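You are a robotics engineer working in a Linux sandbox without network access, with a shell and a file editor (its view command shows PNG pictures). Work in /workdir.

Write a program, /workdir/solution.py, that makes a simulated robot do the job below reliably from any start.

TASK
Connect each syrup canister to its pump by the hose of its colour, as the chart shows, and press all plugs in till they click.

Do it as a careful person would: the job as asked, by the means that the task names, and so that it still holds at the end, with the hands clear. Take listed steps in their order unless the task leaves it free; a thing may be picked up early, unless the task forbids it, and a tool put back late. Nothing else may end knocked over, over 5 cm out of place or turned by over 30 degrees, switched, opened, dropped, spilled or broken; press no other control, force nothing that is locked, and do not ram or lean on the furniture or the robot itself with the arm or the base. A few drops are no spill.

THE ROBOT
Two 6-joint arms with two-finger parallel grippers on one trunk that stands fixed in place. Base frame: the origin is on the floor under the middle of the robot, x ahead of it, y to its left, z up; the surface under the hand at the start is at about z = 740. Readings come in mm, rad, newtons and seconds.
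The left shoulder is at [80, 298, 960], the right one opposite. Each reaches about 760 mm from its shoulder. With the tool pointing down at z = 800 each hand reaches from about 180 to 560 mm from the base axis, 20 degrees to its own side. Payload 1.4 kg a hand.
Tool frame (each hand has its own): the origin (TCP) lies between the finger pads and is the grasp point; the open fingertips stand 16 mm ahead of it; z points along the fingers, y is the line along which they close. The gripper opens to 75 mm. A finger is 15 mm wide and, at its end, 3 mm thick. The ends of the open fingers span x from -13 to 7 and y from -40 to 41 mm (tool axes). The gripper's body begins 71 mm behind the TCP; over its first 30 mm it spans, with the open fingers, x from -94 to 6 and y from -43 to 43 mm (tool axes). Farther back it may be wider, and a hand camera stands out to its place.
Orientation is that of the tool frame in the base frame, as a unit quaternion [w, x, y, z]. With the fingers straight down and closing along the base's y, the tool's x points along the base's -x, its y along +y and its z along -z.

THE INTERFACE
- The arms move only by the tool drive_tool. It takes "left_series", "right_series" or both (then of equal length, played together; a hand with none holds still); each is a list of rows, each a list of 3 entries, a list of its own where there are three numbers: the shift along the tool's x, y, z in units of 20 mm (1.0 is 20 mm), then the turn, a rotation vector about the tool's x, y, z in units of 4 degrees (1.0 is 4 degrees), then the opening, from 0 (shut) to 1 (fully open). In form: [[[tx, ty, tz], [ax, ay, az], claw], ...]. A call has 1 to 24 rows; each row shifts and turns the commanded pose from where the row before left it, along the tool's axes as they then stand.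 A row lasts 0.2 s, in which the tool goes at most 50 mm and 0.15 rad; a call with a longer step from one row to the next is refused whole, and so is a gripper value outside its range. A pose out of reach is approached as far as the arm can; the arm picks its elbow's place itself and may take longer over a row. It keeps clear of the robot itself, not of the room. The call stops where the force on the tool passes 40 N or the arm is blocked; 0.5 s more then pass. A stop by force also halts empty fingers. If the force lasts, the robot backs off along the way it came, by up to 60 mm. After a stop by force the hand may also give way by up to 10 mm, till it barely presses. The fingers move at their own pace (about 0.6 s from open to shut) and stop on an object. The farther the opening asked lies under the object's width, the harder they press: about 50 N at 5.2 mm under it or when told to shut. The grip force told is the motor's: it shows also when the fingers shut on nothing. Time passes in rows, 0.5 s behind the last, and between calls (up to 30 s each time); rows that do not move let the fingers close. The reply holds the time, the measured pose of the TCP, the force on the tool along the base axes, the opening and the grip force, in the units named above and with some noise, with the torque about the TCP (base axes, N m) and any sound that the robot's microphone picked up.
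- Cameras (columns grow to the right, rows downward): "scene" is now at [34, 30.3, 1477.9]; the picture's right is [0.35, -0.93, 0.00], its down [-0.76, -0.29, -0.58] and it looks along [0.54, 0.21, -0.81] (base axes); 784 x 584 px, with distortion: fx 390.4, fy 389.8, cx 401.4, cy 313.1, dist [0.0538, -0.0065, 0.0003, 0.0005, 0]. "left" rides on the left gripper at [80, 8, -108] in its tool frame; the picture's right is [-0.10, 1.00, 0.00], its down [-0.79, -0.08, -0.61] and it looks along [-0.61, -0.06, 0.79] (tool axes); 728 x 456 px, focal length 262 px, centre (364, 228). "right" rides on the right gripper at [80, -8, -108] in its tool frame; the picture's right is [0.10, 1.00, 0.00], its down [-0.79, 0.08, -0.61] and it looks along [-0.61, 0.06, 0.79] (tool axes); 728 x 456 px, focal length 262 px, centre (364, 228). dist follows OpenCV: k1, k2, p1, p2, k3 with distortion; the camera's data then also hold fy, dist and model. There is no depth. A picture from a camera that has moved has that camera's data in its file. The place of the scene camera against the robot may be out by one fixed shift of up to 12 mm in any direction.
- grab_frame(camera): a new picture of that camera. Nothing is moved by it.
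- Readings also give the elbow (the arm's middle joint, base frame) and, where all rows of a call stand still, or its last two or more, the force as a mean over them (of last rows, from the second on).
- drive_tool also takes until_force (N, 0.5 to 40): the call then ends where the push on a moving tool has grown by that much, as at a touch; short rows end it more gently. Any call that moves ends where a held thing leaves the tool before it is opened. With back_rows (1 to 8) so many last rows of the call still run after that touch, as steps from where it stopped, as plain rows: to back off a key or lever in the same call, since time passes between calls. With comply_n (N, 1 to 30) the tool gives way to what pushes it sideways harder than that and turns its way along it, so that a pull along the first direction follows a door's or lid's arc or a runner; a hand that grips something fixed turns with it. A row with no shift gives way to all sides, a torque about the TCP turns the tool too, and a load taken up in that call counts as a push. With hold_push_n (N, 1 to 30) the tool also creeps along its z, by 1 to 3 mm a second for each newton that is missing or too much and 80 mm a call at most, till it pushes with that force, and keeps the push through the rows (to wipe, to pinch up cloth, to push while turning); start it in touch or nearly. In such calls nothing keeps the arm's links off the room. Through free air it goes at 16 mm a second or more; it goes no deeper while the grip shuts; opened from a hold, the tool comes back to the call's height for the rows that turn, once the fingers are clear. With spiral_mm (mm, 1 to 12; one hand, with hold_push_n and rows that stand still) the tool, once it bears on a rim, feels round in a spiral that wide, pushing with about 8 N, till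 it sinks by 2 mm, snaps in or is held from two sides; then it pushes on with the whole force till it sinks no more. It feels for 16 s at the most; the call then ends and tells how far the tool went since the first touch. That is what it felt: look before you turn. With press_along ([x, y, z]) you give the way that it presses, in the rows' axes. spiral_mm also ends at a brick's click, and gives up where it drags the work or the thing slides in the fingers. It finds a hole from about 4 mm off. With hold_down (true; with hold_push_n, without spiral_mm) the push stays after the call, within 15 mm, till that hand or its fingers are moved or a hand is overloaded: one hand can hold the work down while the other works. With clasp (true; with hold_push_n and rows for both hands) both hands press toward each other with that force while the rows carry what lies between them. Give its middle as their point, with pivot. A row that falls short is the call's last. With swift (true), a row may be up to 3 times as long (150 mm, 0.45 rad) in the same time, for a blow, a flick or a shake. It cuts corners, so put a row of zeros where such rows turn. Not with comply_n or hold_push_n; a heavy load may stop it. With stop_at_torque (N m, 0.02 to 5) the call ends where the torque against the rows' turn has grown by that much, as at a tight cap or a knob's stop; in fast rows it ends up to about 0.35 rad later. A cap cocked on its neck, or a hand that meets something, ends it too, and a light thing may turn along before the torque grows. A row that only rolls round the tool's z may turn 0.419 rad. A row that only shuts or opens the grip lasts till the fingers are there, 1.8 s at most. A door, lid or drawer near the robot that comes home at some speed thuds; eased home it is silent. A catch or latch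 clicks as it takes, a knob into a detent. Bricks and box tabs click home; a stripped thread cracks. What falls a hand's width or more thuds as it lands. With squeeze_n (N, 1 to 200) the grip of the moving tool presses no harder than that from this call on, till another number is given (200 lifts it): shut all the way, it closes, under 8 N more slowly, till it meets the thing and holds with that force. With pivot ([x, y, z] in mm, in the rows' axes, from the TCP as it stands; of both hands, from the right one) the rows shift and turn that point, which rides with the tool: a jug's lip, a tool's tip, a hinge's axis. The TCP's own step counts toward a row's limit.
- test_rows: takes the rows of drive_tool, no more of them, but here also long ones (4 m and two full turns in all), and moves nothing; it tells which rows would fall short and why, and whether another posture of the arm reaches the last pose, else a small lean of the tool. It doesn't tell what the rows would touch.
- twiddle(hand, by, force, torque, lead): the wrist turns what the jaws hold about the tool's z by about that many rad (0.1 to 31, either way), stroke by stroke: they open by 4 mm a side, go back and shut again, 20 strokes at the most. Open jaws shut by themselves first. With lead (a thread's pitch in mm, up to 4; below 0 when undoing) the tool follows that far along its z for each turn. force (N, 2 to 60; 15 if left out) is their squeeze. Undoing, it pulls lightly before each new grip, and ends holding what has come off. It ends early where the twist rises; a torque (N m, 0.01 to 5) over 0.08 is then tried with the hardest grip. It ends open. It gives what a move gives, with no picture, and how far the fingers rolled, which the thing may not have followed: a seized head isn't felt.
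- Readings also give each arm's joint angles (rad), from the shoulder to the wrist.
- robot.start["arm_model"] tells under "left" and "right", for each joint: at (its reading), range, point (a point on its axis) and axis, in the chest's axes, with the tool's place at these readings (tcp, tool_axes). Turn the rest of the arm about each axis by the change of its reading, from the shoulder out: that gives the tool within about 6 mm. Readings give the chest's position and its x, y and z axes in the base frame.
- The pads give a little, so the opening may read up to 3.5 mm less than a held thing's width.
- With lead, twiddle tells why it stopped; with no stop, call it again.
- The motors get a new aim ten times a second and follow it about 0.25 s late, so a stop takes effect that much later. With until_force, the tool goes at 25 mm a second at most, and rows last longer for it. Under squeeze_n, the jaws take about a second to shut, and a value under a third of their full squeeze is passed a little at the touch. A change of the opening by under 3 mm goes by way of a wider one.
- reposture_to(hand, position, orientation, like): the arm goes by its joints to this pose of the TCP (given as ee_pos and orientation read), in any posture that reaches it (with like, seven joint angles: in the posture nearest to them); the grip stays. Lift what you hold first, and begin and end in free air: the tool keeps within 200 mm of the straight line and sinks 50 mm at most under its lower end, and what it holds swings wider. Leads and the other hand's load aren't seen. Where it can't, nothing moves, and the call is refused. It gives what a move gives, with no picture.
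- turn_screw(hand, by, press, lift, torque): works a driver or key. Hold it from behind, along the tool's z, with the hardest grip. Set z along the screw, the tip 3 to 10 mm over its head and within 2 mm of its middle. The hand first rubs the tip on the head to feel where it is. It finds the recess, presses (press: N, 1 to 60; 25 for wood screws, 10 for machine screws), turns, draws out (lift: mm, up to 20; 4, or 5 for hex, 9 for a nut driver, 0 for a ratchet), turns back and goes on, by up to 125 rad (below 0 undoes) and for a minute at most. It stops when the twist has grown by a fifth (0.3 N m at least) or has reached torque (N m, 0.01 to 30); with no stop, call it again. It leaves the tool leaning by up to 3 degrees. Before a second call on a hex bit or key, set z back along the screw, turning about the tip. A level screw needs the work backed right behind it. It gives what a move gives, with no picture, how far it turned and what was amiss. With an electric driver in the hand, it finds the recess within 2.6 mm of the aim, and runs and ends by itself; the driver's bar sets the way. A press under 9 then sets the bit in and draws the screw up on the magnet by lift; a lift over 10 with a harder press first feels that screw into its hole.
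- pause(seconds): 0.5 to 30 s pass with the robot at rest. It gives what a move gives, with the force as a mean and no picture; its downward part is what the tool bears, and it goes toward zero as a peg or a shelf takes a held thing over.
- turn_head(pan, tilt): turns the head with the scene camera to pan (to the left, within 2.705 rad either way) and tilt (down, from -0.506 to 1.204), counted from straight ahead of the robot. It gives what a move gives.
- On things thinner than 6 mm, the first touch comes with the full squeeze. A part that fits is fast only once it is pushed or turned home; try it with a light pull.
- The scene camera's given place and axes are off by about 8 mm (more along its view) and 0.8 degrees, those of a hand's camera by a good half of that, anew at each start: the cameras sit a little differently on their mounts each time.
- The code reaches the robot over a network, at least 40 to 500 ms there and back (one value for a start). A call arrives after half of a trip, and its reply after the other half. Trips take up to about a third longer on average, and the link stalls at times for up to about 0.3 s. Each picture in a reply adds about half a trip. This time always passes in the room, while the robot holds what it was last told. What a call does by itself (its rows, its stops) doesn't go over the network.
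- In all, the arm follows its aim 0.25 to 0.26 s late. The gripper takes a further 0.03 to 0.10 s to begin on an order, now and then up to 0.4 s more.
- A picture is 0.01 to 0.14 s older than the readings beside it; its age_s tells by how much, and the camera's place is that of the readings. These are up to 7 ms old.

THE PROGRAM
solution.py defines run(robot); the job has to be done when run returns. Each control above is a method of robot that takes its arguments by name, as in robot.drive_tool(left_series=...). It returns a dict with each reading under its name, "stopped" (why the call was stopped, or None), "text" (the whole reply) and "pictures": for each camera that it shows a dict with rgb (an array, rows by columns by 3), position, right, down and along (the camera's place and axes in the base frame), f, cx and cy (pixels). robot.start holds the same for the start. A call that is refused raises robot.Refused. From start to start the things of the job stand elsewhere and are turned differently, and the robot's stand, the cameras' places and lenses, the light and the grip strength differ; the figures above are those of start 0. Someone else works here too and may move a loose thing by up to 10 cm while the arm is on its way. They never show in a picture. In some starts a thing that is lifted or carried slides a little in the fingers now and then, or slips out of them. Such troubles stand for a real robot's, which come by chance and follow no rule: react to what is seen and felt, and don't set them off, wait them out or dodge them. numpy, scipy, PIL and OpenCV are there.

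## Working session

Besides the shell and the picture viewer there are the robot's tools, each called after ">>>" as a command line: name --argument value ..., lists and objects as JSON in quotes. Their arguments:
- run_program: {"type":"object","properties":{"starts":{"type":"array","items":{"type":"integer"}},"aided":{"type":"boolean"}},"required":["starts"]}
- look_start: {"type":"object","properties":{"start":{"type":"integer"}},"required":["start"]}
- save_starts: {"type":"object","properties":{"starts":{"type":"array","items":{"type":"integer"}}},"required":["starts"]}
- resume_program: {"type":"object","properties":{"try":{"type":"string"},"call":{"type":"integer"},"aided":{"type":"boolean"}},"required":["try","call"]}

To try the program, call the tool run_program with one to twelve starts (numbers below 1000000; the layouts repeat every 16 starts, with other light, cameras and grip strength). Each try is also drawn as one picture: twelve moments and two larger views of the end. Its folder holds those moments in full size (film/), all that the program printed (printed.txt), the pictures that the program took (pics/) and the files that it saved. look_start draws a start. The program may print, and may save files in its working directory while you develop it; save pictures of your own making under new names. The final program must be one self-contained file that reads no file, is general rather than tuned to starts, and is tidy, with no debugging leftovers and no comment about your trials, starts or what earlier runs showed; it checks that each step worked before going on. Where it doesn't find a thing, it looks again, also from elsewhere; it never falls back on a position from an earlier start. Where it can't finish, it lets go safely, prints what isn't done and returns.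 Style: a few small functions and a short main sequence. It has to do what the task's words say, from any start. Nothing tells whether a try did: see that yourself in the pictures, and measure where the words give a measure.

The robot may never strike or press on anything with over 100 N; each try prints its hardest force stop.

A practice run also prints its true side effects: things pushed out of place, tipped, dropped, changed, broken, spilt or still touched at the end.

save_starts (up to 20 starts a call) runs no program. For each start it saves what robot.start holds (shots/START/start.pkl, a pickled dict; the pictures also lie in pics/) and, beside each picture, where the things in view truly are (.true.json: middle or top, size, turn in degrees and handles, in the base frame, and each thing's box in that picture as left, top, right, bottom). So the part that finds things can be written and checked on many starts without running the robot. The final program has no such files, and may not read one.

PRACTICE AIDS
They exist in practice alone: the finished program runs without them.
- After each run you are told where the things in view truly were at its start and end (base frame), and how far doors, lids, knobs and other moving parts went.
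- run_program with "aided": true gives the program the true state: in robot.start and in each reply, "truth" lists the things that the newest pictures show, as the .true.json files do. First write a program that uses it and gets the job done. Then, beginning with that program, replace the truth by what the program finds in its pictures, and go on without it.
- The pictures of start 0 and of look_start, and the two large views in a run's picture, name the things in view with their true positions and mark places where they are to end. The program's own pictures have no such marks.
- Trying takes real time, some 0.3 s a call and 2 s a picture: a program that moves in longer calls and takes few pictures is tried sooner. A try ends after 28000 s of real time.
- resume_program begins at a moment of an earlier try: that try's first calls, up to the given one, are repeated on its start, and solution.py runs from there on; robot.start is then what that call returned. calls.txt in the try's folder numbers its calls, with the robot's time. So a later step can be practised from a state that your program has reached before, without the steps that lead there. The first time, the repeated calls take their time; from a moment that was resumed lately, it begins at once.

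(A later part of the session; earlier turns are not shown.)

View /tmp/a.png

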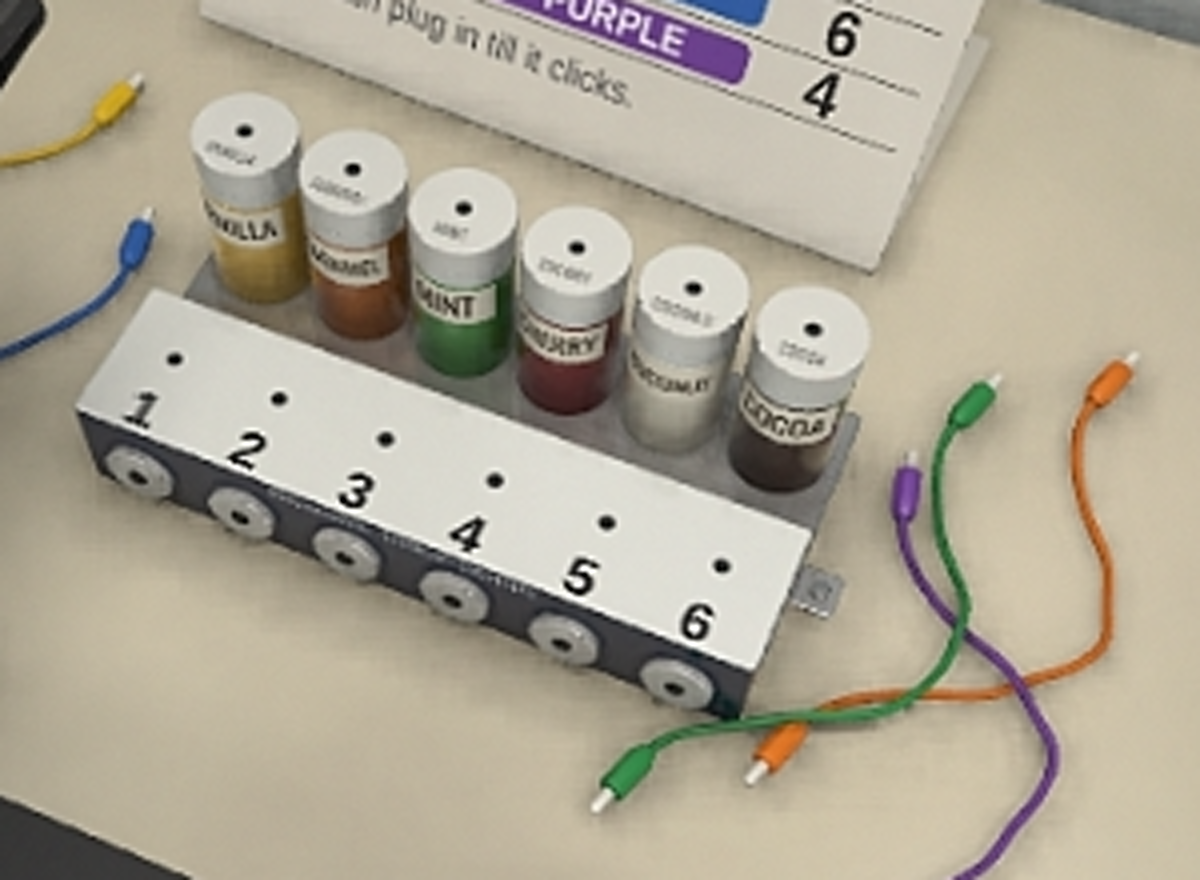

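View /tmp/b.png

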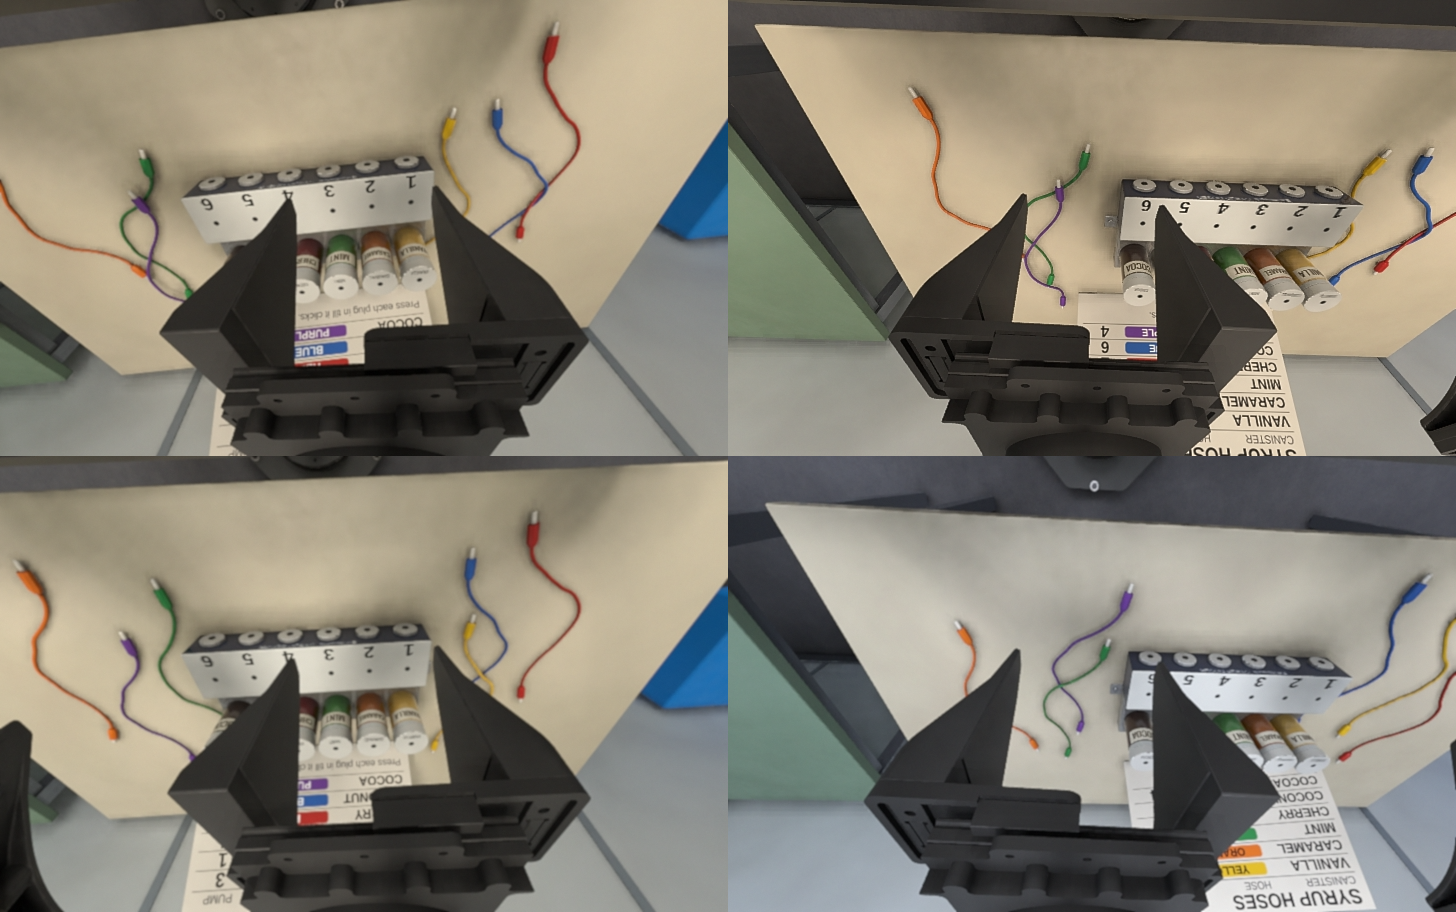

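```bash
mkdir -p /workdir/dev && cd /workdir/dev && cat > kin.py <<'EOF'
import numpy as np, cv2
from scipy.spatial.transform import Rotation as Rot

def unit(v):
    v = np.asarray(v, float)
    return v / np.linalg.norm(v)
def rot(v):
    return cv2.Rodrigues(np.asarray(v, float))[0]
def rotvec(R):
    return Rot.from_matrix(R).as_rotvec()
def pose(R, p):
    T = np.eye(4); T[:3, :3] = R; T[:3, 3] = p
    return T
def inv(T):
    return pose(T[:3, :3].T, -T[:3, :3].T @ T[:3, 3])
def apply(T, p):
    return np.asarray(p, float) @ T[:3, :3].T + T[:3, 3]
J = [0, 1, 3, 4, 5, 6]
class Kin:
    def __init__(self, start, side):
        m = start['arm_model'][side]
        chest = np.array(start['chest position'])
        self.q0 = np.array(m['at'])[J]
        self.lo, self.hi = np.array(m['range'])[J].T
        self.pts = np.array(m['point'])[J] + chest
        self.axes = np.array([unit(a) for a in np.array(m['axis'])[J]])
        self.T0 = pose(Rot.from_matrix(np.array(m['tool_axes']).T).as_matrix(), np.array(m['tcp']) + chest)
    def chain(self, q):
        T = np.eye(4); P = []; A = []; L = []
        for p, a, d in zip(self.pts, self.axes, q - self.q0):
            P.append(T[:3, :3] @ p + T[:3, 3]); A.append(T[:3, :3] @ a)
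            R = rot(a * d)
            T = T @ pose(R, p - R @ p); L.append(T)
        return T @ self.T0, np.array(P), np.array(A)
    def fk(self, q):
        return self.chain(q)[0]
    def ik(self, T, q=None, n=60):
        q = np.array(self.q0 if q is None else q, float)
        for i in range(n):
            F, P, A = self.chain(q)
            e = np.r_[T[:3, 3] - F[:3, 3], 200 * cv2.Rodrigues(T[:3, :3] @ F[:3, :3].T)[0].ravel()]
            if np.linalg.norm(e) < 0.05: return q
            Jm = np.vstack([np.cross(A, F[:3, 3] - P).T, 200 * A.T])
            d = np.linalg.solve(Jm.T @ Jm + 20 * np.eye(6), Jm.T @ e)
            q = np.clip(q + d * min(1, 0.5 / np.abs(d).max()), self.lo, self.hi)
        return None
def tool(z, x, p):
    z = unit(z); x = np.asarray(x, float); x = unit(x - z * (x @ z))
    return pose(np.column_stack([x, np.cross(z, x), z]), p)
def read_pose(r, side):
    w, x, y, z = r[side + '_orientation']
    return pose(Rot.from_quat([x, y, z, w]).as_matrix(), r[side + '_ee_pos'])
def project(pic, P):
    P = np.atleast_2d(P) - pic['position']
    x, y = (P @ pic['right']) / (P @ pic['along']), (P @ pic['down']) / (P @ pic['along'])
    if 'dist' in pic:
        k1, k2, p1, p2, k3 = pic['dist']; r2 = x * x + y * y; s = 1 + k1 * r2 + k2 * r2**2 + k3 * r2**3
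        x, y = x * s + 2 * p1 * x * y + p2 * (r2 + 2 * x * x), y * s + p1 * (r2 + 2 * y * y) + 2 * p2 * x * y
    return np.c_[pic['cx'] + pic['f'] * x, pic['cy'] + pic.get('fy', pic['f']) * y]
def rays(pic, uv):
    K = np.array([[pic['f'], 0, pic['cx']], [0, pic.get('fy', pic['f']), pic['cy']], [0, 0, 1]])
    n = cv2.undistortPoints(np.asarray(uv, float).reshape(-1, 1, 2), K, np.array(pic.get('dist', np.zeros(5)), float)).reshape(-1, 2)
    return n[:, :1] * pic['right'] + n[:, 1:] * pic['down'] + pic['along']
def on_plane(pic, uv, z):
    d = rays(pic, uv)
    return pic['position'] + d * ((z - pic['position'][2]) / d[:, 2])[:, None]
EOF
python3 -c "
from kin import *
import pickle
np.set_printoptions(precision=2,suppress=True)
d=pickle.load(open('../shots/0/start.pkl','rb'))
for side in ['left','right']:
  k=Kin(d,side)
  for s in range(0,16,3):
    e=pickle.load(open(f'../shots/{s}/start.pkl','rb'))
    q=np.array(e[side+'_joint angles'])[J]
    print(q,k.fk(q)[:3,3]-e[side+'_ee_pos'], np.degrees(rotvec(k.fk(q)[:3,:3].T@read_pose(e,side)[:3,:3])))
  T,P,A=k.chain(np.array([0,0,np.pi/2,np.pi/2,np.pi/2,0]));print(T,P,A)
e=pickle.load(open('../shots/12/start.pkl','rb'));p=e['pictures']['scene']
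pump=np.array([[174,359],[279,399],[386,439],[495,481],[607,523],[722,566]])/4+[280,150]
can=np.array([[244,131],[353,169],[463,208],[577,247],[693,288],[813,329]])/4+[280,150]
for z in [790,800,810]: print(z,on_plane(p,pump,z)[[0,5]])
for z in [830,850,870]: print(z,on_plane(p,can,z)[[0,5]])
print(on_plane(p,np.array([[738,718],[100,475],[875,270],[205,15],[985,45]])/4+[280,150],740))
for z in [790,800,810]: print(on_plane(p,np.array([[752,668],[78,408],[153,290],[810,530]])/4+[280,150],z))
"
```

```text
[0.11 0.01 1.69 1.45 1.57 0.11] [-0.07  0.1  -0.24] [ 0.03 -0.01 -0.11]
[-1.04  0.04  1.66  1.44  1.58 -1.04] [-0.33  0.   -0.05] [0.11 0.06 0.01]
[-0.37  0.11  1.58  1.44  1.58 -0.37] [-0.19  0.09 -0.31] [-0.01 -0.09  0.01]
[-0.    0.15  1.53  1.46  1.57 -0.  ] [-0.14  0.01 -0.  ] [ 0.01 -0.02 -0.05]
[-0.35 -0.02  1.72  1.45  1.58 -0.34] [-0.06  0.11 -0.2 ] [ 0.   -0.1  -0.11]
[-0.23 -0.01  1.71  1.45  1.58 -0.24] [-0.15  0.62  0.13] [-0.05  0.08 -0.05]
[[  -1.     -0.     -0.    281.01]
 [  -0.      1.      0.    300.15]
 [   0.      0.     -1.   1043.69]
 [   0.      0.      0.      1.  ]] [[  60.    300.1   919.1 ]
 [  80.01  300.12  960.  ]
 [  79.97  300.05 1224.01]
 [ 324.99  300.05 1284.05]
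 [ 364.52  300.12 1210.01]
 [ 324.94  300.14 1174.75]] [[ 0.  0. -1.]
 [-0.  1.  0.]
 [-0.  1.  0.]
 [-0.  1. -0.]
 [ 1.  0. -0.]
 [ 0. -0.  1.]]
[-0.    0.47  1.62  1.04  1.58 -0.  ] [-0.24 -0.17 -0.36] [-0.07 -0.03  0.06]
[ 0.    0.47  1.62  1.04  1.57 -0.  ] [ 0.07 -0.12  0.11] [-0.01  0.14 -0.06]
[0.24 0.18 1.49 1.46 1.57 0.24] [0.01 0.01 0.43] [0.03 0.03 0.  ]
[-0.    0.47  1.62  1.04  1.58 -0.  ] [-0.29 -0.04 -0.03] [-0.07 -0.03  0.06]
[-0.    0.47  1.62  1.04  1.57 -0.  ] [-0.24  0.06 -0.47] [-0.01 -0.03  0.06]
[-0.    0.47  1.62  1.04  1.57 -0.  ] [0.22 0.36 0.08] [-0.01  0.03  0.06]
[[  -1.     -0.     -0.    281.02]
 [  -0.      1.     -0.   -299.87]
 [   0.     -0.     -1.   1043.76]
 [   0.      0.      0.      1.  ]] [[  60.   -299.9   919.1 ]
 [  80.   -299.84  960.  ]
 [  79.98 -299.88 1224.05]
 [ 325.03 -299.86 1284.02]
 [ 364.52 -299.94 1209.97]
 [ 324.96 -299.94 1174.72]] [[ 0.  0.  1.]
 [ 0.  1.  0.]
 [ 0.  1. -0.]
 [ 0.  1.  0.]
 [-1.  0.  0.]
 [-0. -0. -1.]]
790 [[406.07 373.2  790.  ]
 [408.38  86.7  790.  ]]
800 [[400.34 368.12 800.  ]
 [402.62  85.86 800.  ]]
810 [[394.62 363.03 810.  ]
 [396.87  85.02 810.  ]]
830 [[518.61 388.17 830.  ]
 [521.03  90.09 830.  ]]
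850 [[502.9  376.89 850.  ]
 [505.25  88.2  850.  ]]
870 [[487.19 365.61 870.  ]
 [489.46  86.3  870.  ]]
[[363.1   54.64 740.  ]
 [356.   397.72 740.  ]
 [642.76  81.43 740.  ]
 [658.63 501.41 740.  ]
 [823.65  76.62 740.  ]]
[[364.98  55.88 790.  ]
 [361.51 401.13 790.  ]
 [438.68 403.18 790.  ]
 [443.19  56.35 790.  ]]
[[359.87  55.49 800.  ]
 [356.45 395.63 800.  ]
 [432.47 397.66 800.  ]
 [436.91  55.96 800.  ]]
[[354.76  55.11 810.  ]
 [351.39 390.13 810.  ]
 [426.27 392.13 810.  ]
 [430.64  55.57 810.  ]]
```

```bash
cd /workdir/dev && cat > ex_common.py <<'EOF'
import pickle, time
np.set_printoptions(precision=2, suppress=True, linewidth=200)
class Arm:
    def __init__(s, robot, side):
        s.robot, s.side = robot, side
        s.k = Kin(robot.start, side)
        s.take(robot.start); s.cmd = s.T.copy(); s.open = s.r[side+'_opening']/75
        s.open = min(1, s.open)
    def take(s, r):
        s.r = r; s.T = read_pose(r, s.side); s.q = np.array(r[s.side + '_joint angles'])[J]
    def send(s, poses, **kw):
        while poses:
            rows = []
            for T in poses[:24]:
                D = inv(s.cmd) @ T
                rows.append([list(D[:3, 3] / 20), list(np.degrees(rotvec(D[:3, :3])) / 4), s.open]); s.cmd = T
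            poses = poses[24:]
            r = s.robot.drive_tool(**{s.side + '_series': rows}, **kw); s.take(r)
            if r['stopped']: print('STOP', r['stopped']); break
        return r
    def line(s, T, step=30, turn=0.12, **kw):
        d = T[:3, 3] - s.cmd[:3, 3]; w = rotvec(T[:3, :3] @ s.cmd[:3, :3].T)
        n = int(max(np.linalg.norm(d) / step, np.linalg.norm(w) / turn)) + 1
        return s.send([pose(rot(w * i / n) @ s.cmd[:3, :3], s.cmd[:3, 3] + d * i / n) for i in range(1, n + 1)], **kw)
    def joints(s, T, seed=None):
        a = s.k.ik(s.cmd, s.q); b = s.k.ik(T, s.q if seed is None else seed)
        if a is None: a = s.q
        if b is None: b = s.k.ik(T, np.array([0,.4,1.6,1,1.57,0]))
        if b is None: print('no ik'); return None
        n = 1
        while True:
            P = [s.k.fk(a + (b - a) * i / n) for i in range(n + 1)]
            if all(np.linalg.norm(A[:3,3]-B[:3,3]) < 40 and np.linalg.norm(rotvec(A[:3,:3].T@B[:3,:3])) < .13 for A, B in zip(P, P[1:])): break
            n += 1
        return s.send(P[1:])
    def report(s, tag=''):
        print(tag, 'err', s.T[:3, 3] - s.cmd[:3, 3], np.degrees(rotvec(s.T[:3, :3] @ s.cmd[:3, :3].T)), 'q', s.q, 'F', s.r[s.side+'_ft_force'], 'open', s.r[s.side+'_opening'], 't', s.r['clock'])
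LOG = []
def snap(robot, cam, tag=''):
    r = robot.grab_frame(camera=cam); r['tag'] = tag; LOG.append(r)
    return r
def dump():
    pickle.dump(LOG, open('log.pkl', 'wb'))
EOF
cat > ex1.py <<'EOF'
def run(robot):
    L, R = Arm(robot, 'left'), Arm(robot, 'right')
    r = L.line(tool([0,0,-1],[-1,0,0],[263,420,1012])); print(r['text']); print(r.keys(), r['pictures'].keys()); L.report()
    for i in range(3):
        r = L.send([L.cmd]); L.report('still')
    r = L.joints(tool([0,0,-1],[-1,0,0],[400,230,900])); L.report()
    r = snap(robot,'left'); print(r['text']); print(r.keys())
    L.line(tool([0,0,-1],[-1,0,0],[400,250,835])); L.report(); snap(robot,'left')
    L.line(tool([0,0,-1],[-1,0,0],[340,250,830])); L.report(); snap(robot,'left')
    L.line(tool([0,0,-1],[-1,0,0],[340,250,920])); L.report()
    L.line(tool([0.3,0,-1],[-1,0,0],[490,250,920])); L.report(); snap(robot,'left')
    L.line(tool([-0.4,0,-1],[-1,0,0],[370,250,890])); L.report(); snap(robot,'left')
    L.line(tool([0,0,-1],[-1,0,0],[300,540,890])); L.report(); snap(robot,'left')
    L.line(tool([0,0,-1],[-1,0,0],[300,540,785])); L.report(); snap(robot,'left')
    L.line(tool([-.6,0,-1],[-1,0,0],[270,540,785])); L.report(); snap(robot,'left')
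    L.line(tool([0,0,-1],[-1,0,0],[300,400,950])); L.report()
    snap(robot,'scene')
    # the hands look at each other
    L.joints(tool([0,0,-1],[-1,0,0],[300,100,950])); L.report()
    R.joints(tool([0,0,-1],[-1,0,0],[300,-250,1000])); R.report()
    R.joints(tool([0,.7,-.7],[0,-1,0],[300,-100,1000])); R.report(); snap(robot,'right'); snap(robot,'scene')
    L.joints(tool([0,0,-1],[-1,-1,0],[300,100,950])); L.report(); snap(robot,'right')
    L.joints(tool([0,0,-1],[-1,1,0],[300,100,950])); L.report(); snap(robot,'right')
    L.open = 0.18; L.send([L.cmd]); L.report(); snap(robot,'right'); snap(robot,'left')
    dump()
EOF
cat kin.py ex_common.py ex1.py > ../solution.py
```

```text
(no output)
```

>>> run_program --starts '[12]'

```text
start 12: the program ran to its end; ended at 38 s after 35 calls; force stops 0; side effects: none; picture: runs/002_start12/film.png
truly, at the start (base frame, mm): yellow hose middle [447.0, 559.0, 743.0]; yellow hose plug middle [301.0, 540.0, 746.0], turned -98.0 degrees; yellow hose plug middle [583.0, 501.0, 746.0], turned -98.0 degrees; orange hose middle [476.0, -54.0, 743.0]; orange hose plug middle [353.0, 28.0, 746.0], turned -108.0 degrees; orange hose plug middle [624.0, -61.0, 746.0], turned -108.0 degrees; green hose middle [433.0, 6.0, 749.0]; green hose plug middle [312.0, 87.0, 746.0], turned -108.0 degrees; green hose plug middle [582.0, -1.0, 746.0], turned -108.0 degrees; red hose middle [467.0, 676.0, 743.0]; red hose plug middle [324.0, 637.0, 746.0], turned -90.0 degrees; red hose plug middle [609.0, 636.0, 746.0], turned -90.0 degrees; blue hose middle [353.0, 455.0, 743.0]; blue hose plug middle [220.0, 390.0, 746.0], turned -79.0 degrees; blue hose plug middle [500.0, 443.0, 746.0], turned -79.0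 degrees; purple hose middle [386.0, -51.0, 745.0]
truly, at the end (base frame, mm): yellow hose middle [447.0, 559.0, 743.0]; yellow hose plug middle [301.0, 540.0, 746.0], turned -98.0 degrees; orange hose middle [476.0, -54.0, 743.0]; orange hose plug middle [353.0, 28.0, 746.0], turned -108.0 degrees; orange hose plug middle [624.0, -61.0, 746.0], turned -108.0 degrees; green hose middle [433.0, 6.0, 749.0]; green hose plug middle [312.0, 87.0, 746.0], turned -108.0 degrees; green hose plug middle [582.0, -1.0, 746.0], turned -108.0 degrees; red hose middle [467.0, 676.0, 743.0]; red hose plug middle [324.0, 637.0, 746.0], turned -90.0 degrees; blue hose middle [353.0, 455.0, 743.0]; blue hose plug middle [220.0, 390.0, 746.0], turned -79.0 degrees; blue hose plug middle [500.0, 443.0, 746.0], turned -79.0 degrees; purple hose middle [386.0, -51.0, 745.0]; purple hose plug middle [239.0, -40.0, 746.0], turned -79.0 degrees; purple hose plug middle [518.0, 16.0, 747.0], turned -79.0 degrees
t the tool's z of", 'chest position', 'chest axes', 'head pan, tilt', 'pictures']) dict_keys([])
 err [-1.7 -1.2  0. ] [-0.11  0.11 -0.23] q [-0.45  0.01  1.69  1.45  1.57 -0.45] F [-2.2, -1.0, -1.1] open 75.2 t 1.0
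still err [-1.8 -1.2  0. ] [-0.11  0.11 -0.23] q [-0.45  0.01  1.69  1.45  1.57 -0.45] F [-0.7, -0.6, -0.4] open 75.2 t 1.8
still err [-1.8 -1.2  0. ] [-0.11  0.11 -0.23] q [-0.45  0.01  1.69  1.45  1.57 -0.45] F [-1.6, -0.6, 0.1] open 75.2 t 2.6
still err [-1.7 -1.2  0. ] [-0.11  0.11 -0.23] q [-0.45  0.01  1.69  1.45  1.57 -0.45] F [0.4, -0.9, -0.4] open 75.2 t 3.5
 err [-2.4 -0.6  0.7] [-0.34  0.12 -0.46] q [0.18 0.48 1.55 1.12 1.57 0.17] F [1.3, 0.4, -0.1] open 75.2 t 5.7
taken
dict_keys(['stopped', 'text', 'taken', 'pictures', 'tag'])
 err [ 0.1 -1.7  2.1] [-0.46 -0.34 -0.11] q [0.13 0.55 1.7  0.89 1.57 0.13] F [0.5, -0.2, 0.4] open 75.2 t 7.1
 err [ 0.2 -0.7 -0.6] [-0.34  0.23 -0.34] q [0.15 0.37 2.01 0.76 1.57 0.15] F [3.5, -0.1, -0.3] open 75.2 t 8.6
 err [-1.3  0.6 -1.8] [-0.34  0.34 -0.23] q [0.15 0.24 1.81 1.1  1.57 0.15] F [0.8, -0.1, -1.6] open 75.2 t 10.2
 err [-2.4 -0.7  1.3] [ 0.02  0.15 -0.11] q [0.12 0.53 1.38 0.95 1.6  0.11] F [-6.0, 0.1, -0.9] open 75.2 t 12.0
 err [0.1 1.  1.8] [ 0.   -0.24 -0.  ] q [0.12 0.73 1.31 1.48 1.53 0.11] F [-3.6, 0.6, 0.0] open 75.2 t 14.0
 err [-0.9 -0.1  1.8] [0.11 0.11 0.23] q [-0.7   0.42  1.66  1.06  1.57 -0.7 ] F [3.6, 3.4, 1.0] open 75.2 t 16.9
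 err [-0.5  1.4  2. ] [ 0.23 -0.    0.23] q [-0.7   0.6   1.85  0.69  1.57 -0.7 ] F [-1.6, -2.0, 0.3] open 75.2 t 18.5
 err [-0.8  0.3  1.2] [-0.11 -0.22  0.03] q [-0.63  0.94  1.47  1.18  1.87 -0.56] F [-5.9, -3.4, 1.7] open 75.2 t 20.3
 err [-1.9  1.2 -1.3] [ 0.11  0.23 -0.11] q [-0.34  0.12  1.83  1.2   1.57 -0.34] F [-1.3, -1.1, -0.5] open 75.2 t 22.7
 err [-1.06 -0.82  1.  ] [-0.34  0.12 -0.34] q [0.61 0.29 1.61 1.24 1.56 0.61] F [-2.2, 2.3, -1.3] open 75.2 t 25.4
 err [ 0.9  -0.29 -0.99] [-0.    0.12 -0.11] q [0.17 0.07 1.68 1.4  1.57 0.17] F [-0.5, 0.0, -1.4] open 75.0 t 27.0
 err [ 0.81 -0.49 -0.01] [-0.28 -0.02 -0.37] q [ 0.44 -0.13  1.96  0.91  0.89 -0.98] F [2.4, -0.2, 2.1] open 75.0 t 30.4
 err [-0.1 -0.6  0.4] [ 0.02  0.26 -0.44] q [0.56 0.19 1.73 1.22 1.57 1.34] F [0.5, -1.3, 0.7] open 75.2 t 32.9
 err [-1.2   0.48  0.53] [-0.19 -0.17  0.44] q [ 0.71  0.32  1.57  1.25  1.57 -0.07] F [-2.1, 1.7, 0.2] open 75.2 t 36.4
 err [-0.8   0.18  0.93] [ 0.11 -0.04  0.33] q [ 0.71  0.33  1.56  1.26  1.57 -0.07] F [1.0, -0.1, -0.3] open 13.7 t 37.8
```

```bash
cd /workdir/runs/002_start12; ls . pics film; head -c 2500 printed.txt; head -20 calls.txt; python3 -c "
import cv2,glob,numpy as np,pickle
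L=pickle.load(open('log.pkl','rb'))
ims=[cv2.cvtColor(list(r['pictures'].values())[0]['rgb'],cv2.COLOR_RGB2BGR) for r in L]
print([i.shape for i in ims])
cv2.imwrite('/tmp/a.png',np.vstack([np.hstack(ims[1:3]),np.hstack(ims[3:5]),np.hstack(ims[6:8])]))
cv2.imwrite('/tmp/b.png',np.vstack([np.hstack([ims[9],ims[11]]),np.hstack(ims[12:14])]))
"
```

```text
.:
calls.txt
film
film.png
log.pkl
pics
printed.txt
solution.py

film:
00_0s.png
01_6s.png
02_6s.png
03_12s.png
04_18s.png
05_23s.png
06_23s.png
07_30s.png
08_31s.png
09_36s.png
10_36s.png
11_38s.png

pics:
000_left.json
000_left.png
000_right.json
000_right.png
000_scene.json
000_scene.png
007_left.json
007_left.png
009_left.json
009_left.png
011_left.json
011_left.png
015_left.json
015_left.png
017_left.json
017_left.png
019_left.json
019_left.png
022_left.json
022_left.png
024_left.json
024_left.png
026_scene.json
026_scene.png
031_right.json
031_right.png
032_scene.json
032_scene.png
034_right.json
034_right.png
037_right.json
037_right.png
039_right.json
039_right.png
040_left.json
040_left.png
clock: 1.0
left_ee_pos: [261.3, 418.8, 1012.0]
left_orientation: [-0.001, 0.002, 1.0, -0.001]
left_ft_force: [-2.2, -1.0, -1.1]
left_wrist_torque: [-0.02, 0.0, 0.03]
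left_opening: 75.2
left_grip_force: 0.1
left_joint angles: [-0.45, 0.009, 0.0, 1.689, 1.445, 1.571, -0.454]
left_elbow: [82.7, 309.3, 1225.7]
right_ee_pos: [398.2, -301.6, 883.2]
right_orientation: [-0.001, 0.001, 1.0, -0.001]
right_ft_force: [-0.8, -1.1, 0.1]
right_wrist_torque: [-0.01, 0.01, 0.0]
right_opening: 75.0
right_grip_force: 0.0
right_joint angles: [-0.003, 0.475, 0.0, 1.625, 1.044, 1.573, -0.002]
right_elbow: [201.1, -300.2, 1195.0]
left joints allow a turn about the tool's z of: [1.571, -2.618]
chest position: [0.0, -0.0, 959.9]
chest axes: [[1.0, 0.0, 0.0], [0.0, 1.0, 0.0], [0.0, 0.0, 1.0]]
head pan, tilt: [0.426, 1.114]
dict_keys(['stopped', 'text', 'clock', 'left_ee_pos', 'left_orientation', 'left_ft_force', 'left_wrist_torque', 'left_opening', 'left_grip_force', 'left_joint angles', 'left_elbow', 'right_ee_pos', 'right_orientation', 'right_ft_force', 'right_wrist_torque', 'right_opening', 'right_grip_force', 'right_joint angles', 'right_elbow', "left joints allow a turn about the tool's z of", 'chest position', 'chest axes', 'head pan, tilt', 'pictures']) dict_keys([])
 err [-1.7 -1.2  0. ] [-0.11  0.11 -0.23] q [-0.45  0.01  1.69  1.45  1.57 -0.45] F [-2.2, -1.0, -1.1] open 75.2 t 1.0
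still err [-1.8 -1.2  0. ] [-0.11  0.11 -0.23] q [-0.45  0.01  1.69  1.45  1.57 -0.45] F [-0.7, -0.6, -0.4] open 75.2 t 1.8
still err [-1.8 -1.2  0. ] [-0.11  0.11 -0.23] q [-0.45  0.01  1.69  1.45  1.57 -0.45] F [-1.6, -0.6, 0.1] open 75.2 t 2.6
still err [-1.7 -1.2  0. ] [-0.11  0.11 -0.23] q [-0.45  0.01  1.69  1.45  1.57 -0.45] F [0.4, -0.9, -0.4] open 75.2 t 3.5
 err [-2.4 -0.6  0.7] [-0.34  0.12 -0.46] q [0.18 0.48 1.55 1.12 1.57 0.17] F [1.3, 0.4, -0.1] open 75.2 t 5.7
taken
dict_keys(['stopped', 'text', 'taken', 'pictures', 'tag'])
 err [ 0.1 -1.7  2.1] [-0.46 -0.34 -0.11] q [0.13 0.55 1.7  0.89 1.57 0.13] F [0.5, -0.2, 0.4] open 75.2 t 7.1
 err [ 0.2 -0.7 -0.6] [-0.34  0.23 -0.34] q [0.15 0.37 2.01 0.76 1.57 0.15] F [3.5, -0.1, -0.3] open 75.2 t 8.6
 err [-1.3  0.6 -1.8] [-0.34  0.34 -0.23] q [0.15 0.24 1.81 1.1  1.57 0.15] F [0.8, -0.1, -1.6] open 75.2 t 10.2
 err [-2.4 -0.7  1.3] [ 0.02  0.15 -0.11] q [0.12 0.53 1.38 0.95 1.6  0.11] F [-6.0, 0.1, -0.9] open 75.2 t 12.0
 err [0.1 1.  1.8] [ 0.   -0.24 -0.  ] q [0.12 0.73 1.31 1.48 1.53 0.11] F [-3.6, 0.6, 0.0] open 75.2 t 14.0
 err [-01 1.0 s drive_tool
2 1.8 s drive_tool
3 2.6 s drive_tool
4 3.5 s drive_tool
5 5.7 s drive_tool
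6 5.8 s grab_frame
7 7.1 s drive_tool
8 7.2 s grab_frame
9 8.6 s drive_tool
10 8.7 s grab_frame
11 10.2 s drive_tool
12 12.0 s drive_tool
13 12.1 s grab_frame
14 14.0 s drive_tool
15 14.2 s grab_frame
16 16.9 s drive_tool
17 17.0 s grab_frame
18 18.5 s drive_tool
19 18.6 s grab_frame
20 20.3 s drive_tool
[(456, 728, 3), (456, 728, 3), (456, 728, 3), (456, 728, 3), (456, 728, 3), (456, 728, 3), (456, 728, 3), (456, 728, 3), (584, 784, 3), (456, 728, 3), (584, 784, 3), (456, 728, 3), (456, 728, 3), (456, 728, 3), (456, 728, 3)]
```

View /tmp/a.png

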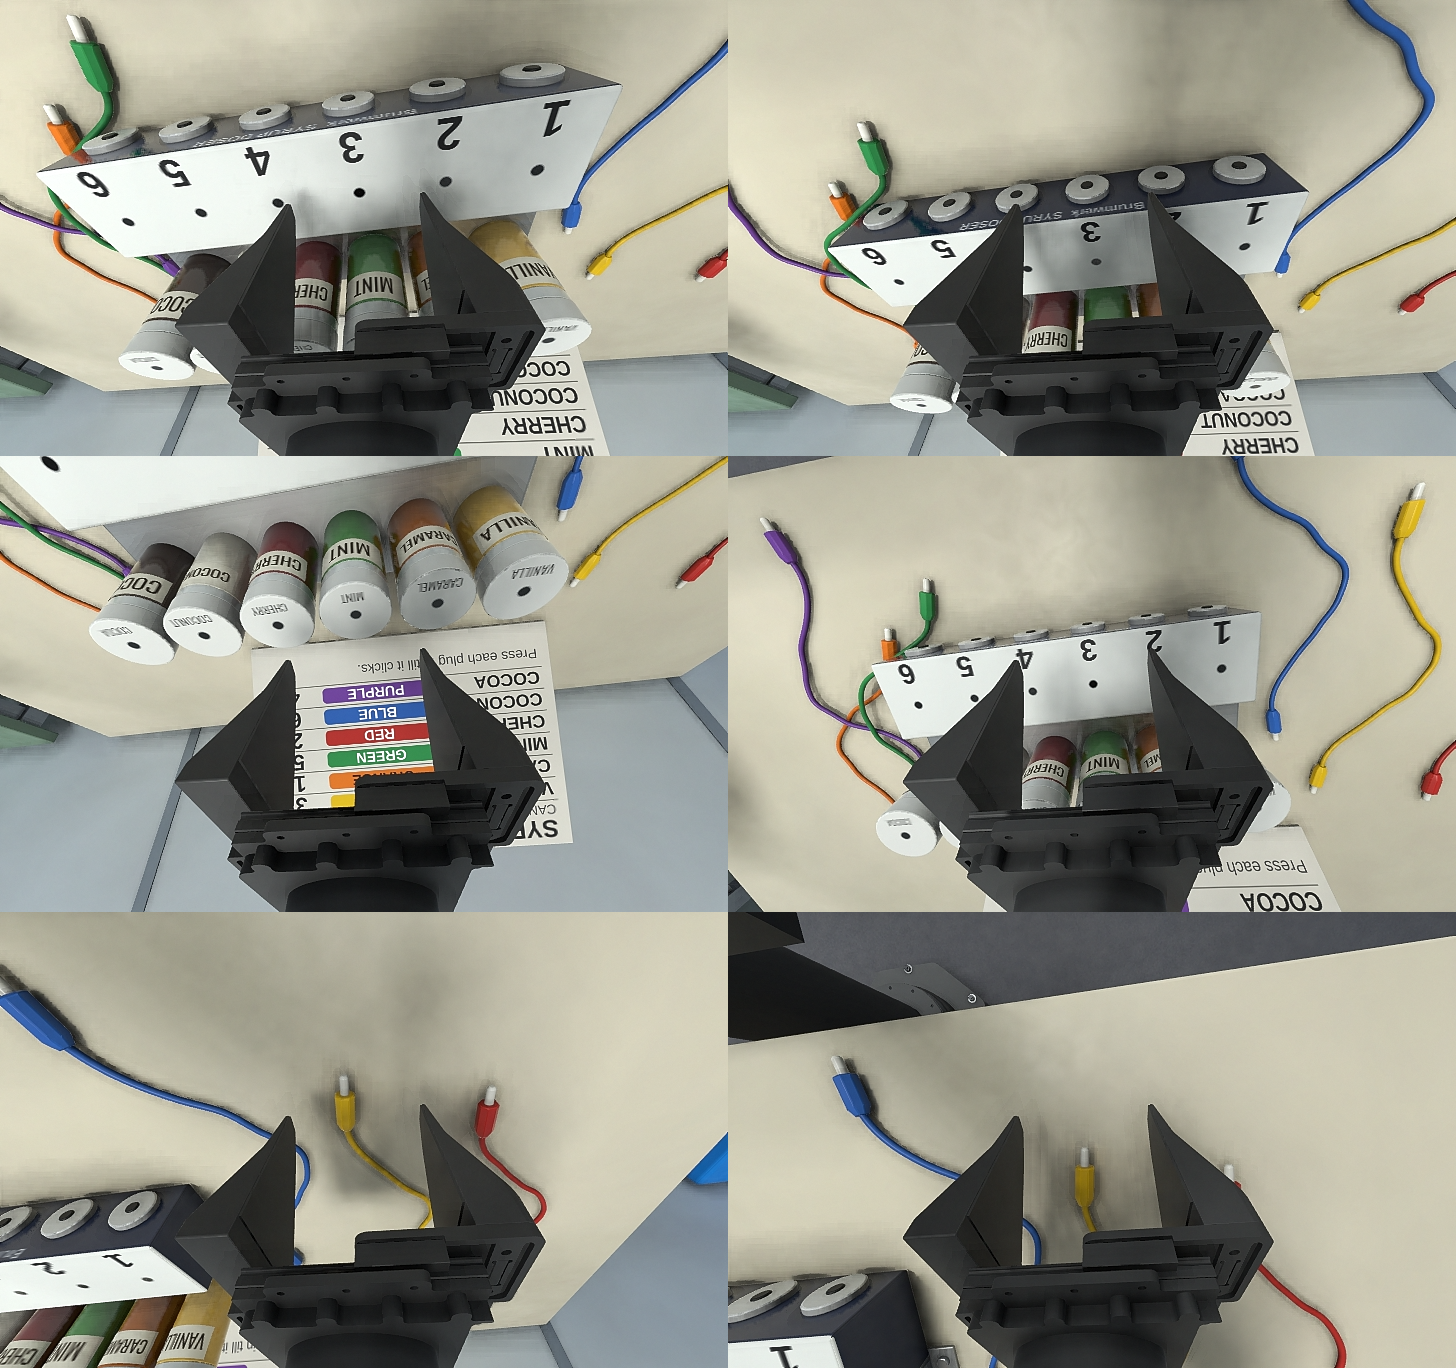

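View /tmp/b.png

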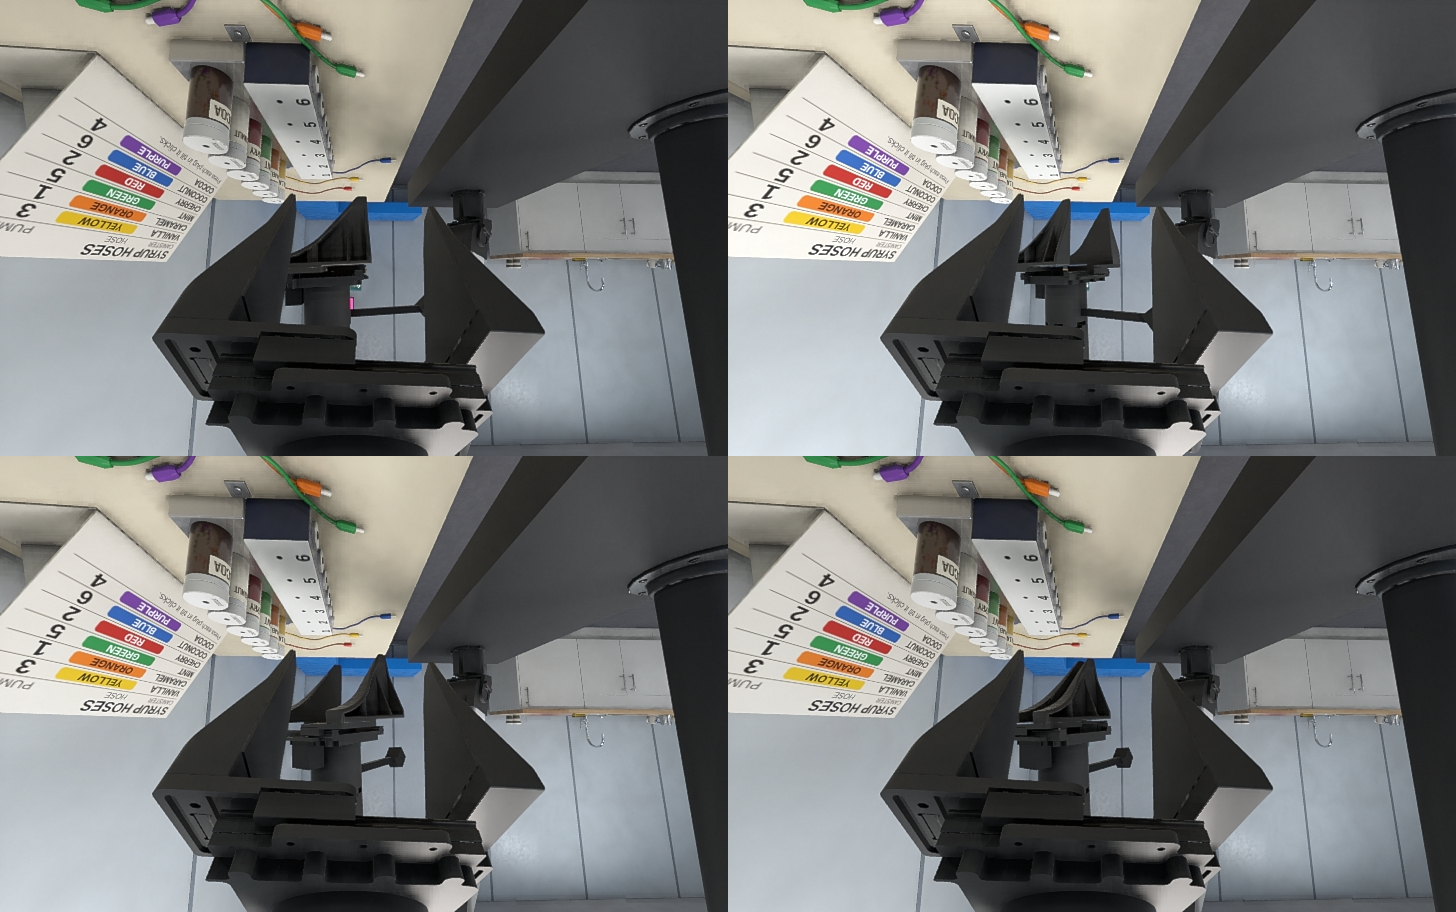

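```bash
cd /workdir/runs/002_start12 && python3 -c "
import cv2,glob,numpy as np,pickle
L=pickle.load(open('log.pkl','rb'))
ims=[cv2.cvtColor(list(r['pictures'].values())[0]['rgb'],cv2.COLOR_RGB2BGR) for r in L]
def z(i,x,y,w=100,h=100,k=5): return cv2.resize(ims[i][y:y+h,x:x+w],None,fx=k,fy=k,interpolation=cv2.INTER_CUBIC)
g=cv2.convertScaleAbs(z(9,270,180,160,160,3.125),alpha=2)
cv2.imwrite('/tmp/a.png',np.vstack([np.hstack([z(6,0,55),z(6,300,150),z(7,305,225)]),np.hstack([z(1,480,100),g,z(14,310,170)])]))
"
```

```text
(no output)
```

View /tmp/a.png

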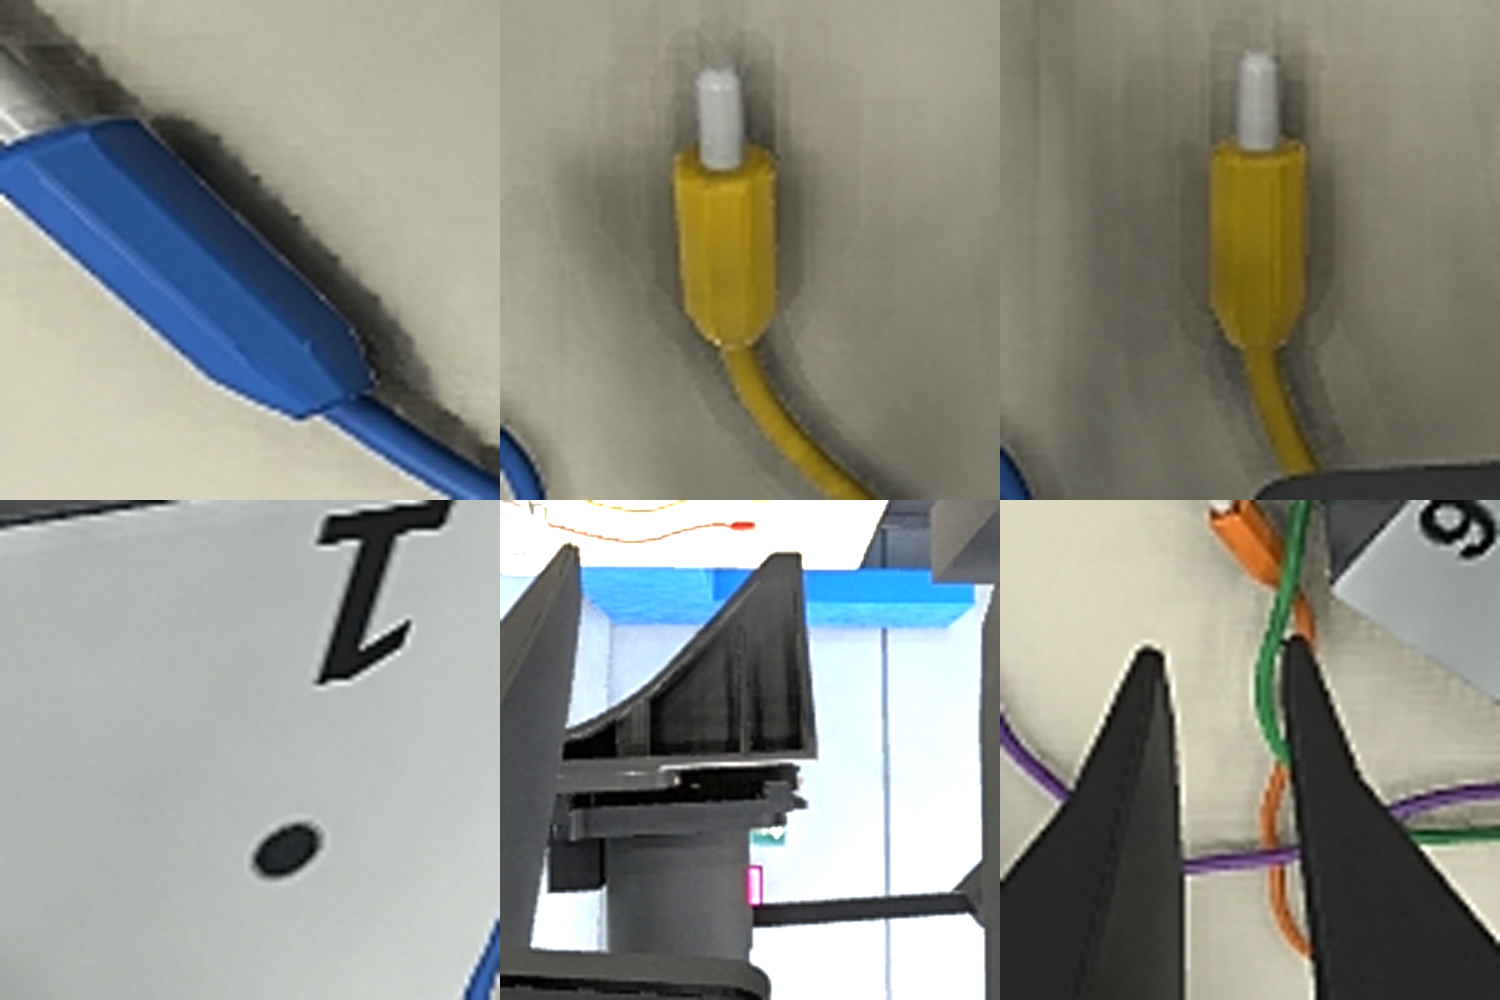

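```bash
cd /workdir/dev && cat > ba.py <<'EOF'
from kin import *
import pickle
from scipy.optimize import least_squares
np.set_printoptions(precision=2,suppress=True,linewidth=200)
def spots(rgb):
    g=cv2.GaussianBlur(rgb.astype(np.float32).mean(2),(0,0),0.6)
    bg=cv2.morphologyEx(g,cv2.MORPH_CLOSE,cv2.getStructuringElement(cv2.MORPH_ELLIPSE,(21,21)))
    d=1-g/np.maximum(bg,1)
    n,lab,st,c=cv2.connectedComponentsWithStats(((d>0.35)&(bg>90)).astype(np.uint8))
    out=[]
    for i in range(1,n):
        x,y,w,h,a=st[i]
        if a<3 or a>300 or w>24 or h>24 or a<0.55*w*h or x<3 or y<3: continue
        sl=np.s_[y-2:y+h+2,x-2:x+w+2]
        W=np.clip(d[sl]-0.15,0,1)*cv2.dilate((lab[sl]==i).astype(np.uint8),np.ones((3,3)))
        yy,xx=np.mgrid[:W.shape[0],:W.shape[1]]
        out.append([x-2+(W*xx).sum()/W.sum(),y-2+(W*yy).sum()/W.sum(),a])
    return np.array(out)
if __name__=='__main__':
  L=pickle.load(open('../runs/002_start12/log.pkl','rb'))
  pics=[list(r['pictures'].values())[0] for r in L]
  def model(x):
    pitch,dx,dz,dy,p2=x
    return np.array([[0,(2.5-i)*pitch,0] for i in range(6)]+[[dx,dy+(2.5-i)*p2,dz] for i in range(6)])
  U=pose(rot([0,0,0.008]),[402,227,800])
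  def moved(p,v):
    R=rot(v[:3]); q=dict(p); q['position']=p['position']+v[3:]
    for k in ['right','down','along']: q[k]=R@p[k]
    return q
  obs=[]
  for i in [0,1,2,3,4,5,8,9,10,11]:
    p=pics[i]; S=spots(p['rgb']); uv=project(p,apply(U,model([56,87,70,0,56])))
    best=None
    for a in range(12):
      for s in S:
        sh=s[:2]-uv[a]
        if np.linalg.norm(sh)>35: continue
        D=np.linalg.norm(uv[:,None]+sh-S[None,:,:2],axis=2)
        sc=np.sum(np.exp(-(D.min(1)/8)**2))
        if best is None or sc>best[0]: best=(sc,D)
    D=best[1]; ok=D.min(1)<11
    print(i,np.nonzero(ok)[0],D.min(1)[ok],S[D.argmin(1)[ok],2])
    if ok.sum()>=5: obs.append((p,np.nonzero(ok)[0],S[D.argmin(1)[ok],:2]))
  def res(x):
    U=pose(rot([0,0,x[5]]),x[6:9]); M=apply(U,model(x[:5])); r=[]
    for j,(p,idx,uv) in enumerate(obs):
      v=x[9+6*j:15+6*j]
      r+= [((project(moved(p,v),M[idx])-uv)/0.2).ravel(), v[:3]/0.05, v[3:]/8]
    return np.concatenate(r)
  s=least_squares(res,np.r_[56,87,70,0,56,0,402,227,800,np.zeros(6*len(obs))],loss='soft_l1')
  print(s.x[:9])
  x=s.x; M=apply(pose(rot([0,0,x[5]]),x[6:9]),model(x[:5]))
  for j,(p,idx,uv) in enumerate(obs):
    v=x[9+6*j:15+6*j]; print(np.degrees(v[:3]),v[3:],np.linalg.norm(project(moved(p,v),M[idx])-uv,axis=1))
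EOF
python3 ba.py
```

```text
0 [0 1 2 3 4 5 8] [ 6.05  3.12  0.    3.45  7.03 10.83  8.87] [71. 65. 60. 58. 53. 49. 39.]
1 [0 1 2 6] [5.27 0.   5.77 5.82] [107.  94.  88.  16.]
2 [0 2 3] [9.27 0.   5.05] [58. 47. 46.]
3 [ 6  7  8  9 10] [10.14  5.69  0.    2.96  0.38] [85.  7.  3.  4.  3.]
4 [ 0  2  3  4  5 10] [7.4  2.68 0.   2.93 6.16 9.45] [61. 56. 48. 45. 43.  4.]
5 [0 1 2 3 4 6] [ 6.26  3.02  0.    3.02  5.81 10.36] [24. 26. 24. 20. 19.  5.]
8 [ 0  1  2  3  4  5  6  7  8  9 10 11] [0.99 0.78 0.55 0.36 0.15 0.   0.56 0.57 0.57 0.5  0.47 0.34] [ 9. 10. 11. 13. 12. 11. 10. 10. 10. 10. 11. 12.]
9 [ 0  3  4  5  8  9 10 11] [6.27 1.46 1.99 3.95 7.13 4.09 0.   2.1 ] [ 8.  5. 10. 13.  3.  4.  4. 10.]
10 [0 1 2 4 5 7 8] [0.83 0.63 0.4  0.   0.12 0.71 0.72] [ 9. 10. 11. 12. 11. 10. 10.]
11 [ 0  1  2  3  4  6  7  8  9 10] [4.61 5.76 6.52 3.95 1.6  0.   1.54 4.2  8.93 7.55] [ 4. 21. 21. 36. 55.  7.  3.  6.  3. 10.]
[ 55.23  89.55  63.35   0.06  55.2    0.02 392.49 220.48 803.71]
[ 0.28 -2.62 -1.08] [-19.16   6.44   3.62] [0.02 0.01 0.04 0.02 0.   0.01 0.04]
[ 0.69 -0.09  2.  ] [-1.99  7.57  3.03] [5.   7.71 1.24 3.55 0.14]
[-0.57  1.06 -1.26] [-2.91  7.02  6.35] [0.01 0.02 0.02 0.02 0.01 0.01]
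[-2.51  5.46 -4.51] [ 33.51  -5.81 -17.96] [3.42 0.18 1.19 0.57 1.75 0.11]
[-0.52  0.05  0.52] [-0.13 -1.15 -6.35] [0.04 0.05 0.05 0.06 0.02 0.01 0.06 0.07 0.04 0.02 0.06 0.09]
[-1.35  4.17 -0.34] [-5.5  -4.82  2.16] [7.86 0.21 0.2  0.07 6.02 4.91 0.15 0.23]
[-0.66  0.21  0.46] [ 1.11  0.62 -4.21] [0.03 0.05 0.06 0.01 0.04 0.05 0.01]
[2.98 5.91 2.1 ] [ 38.36 -10.88   3.01] [2.03 4.33 7.6  4.3  0.36 0.84 1.95 3.94 9.39 7.47]
```

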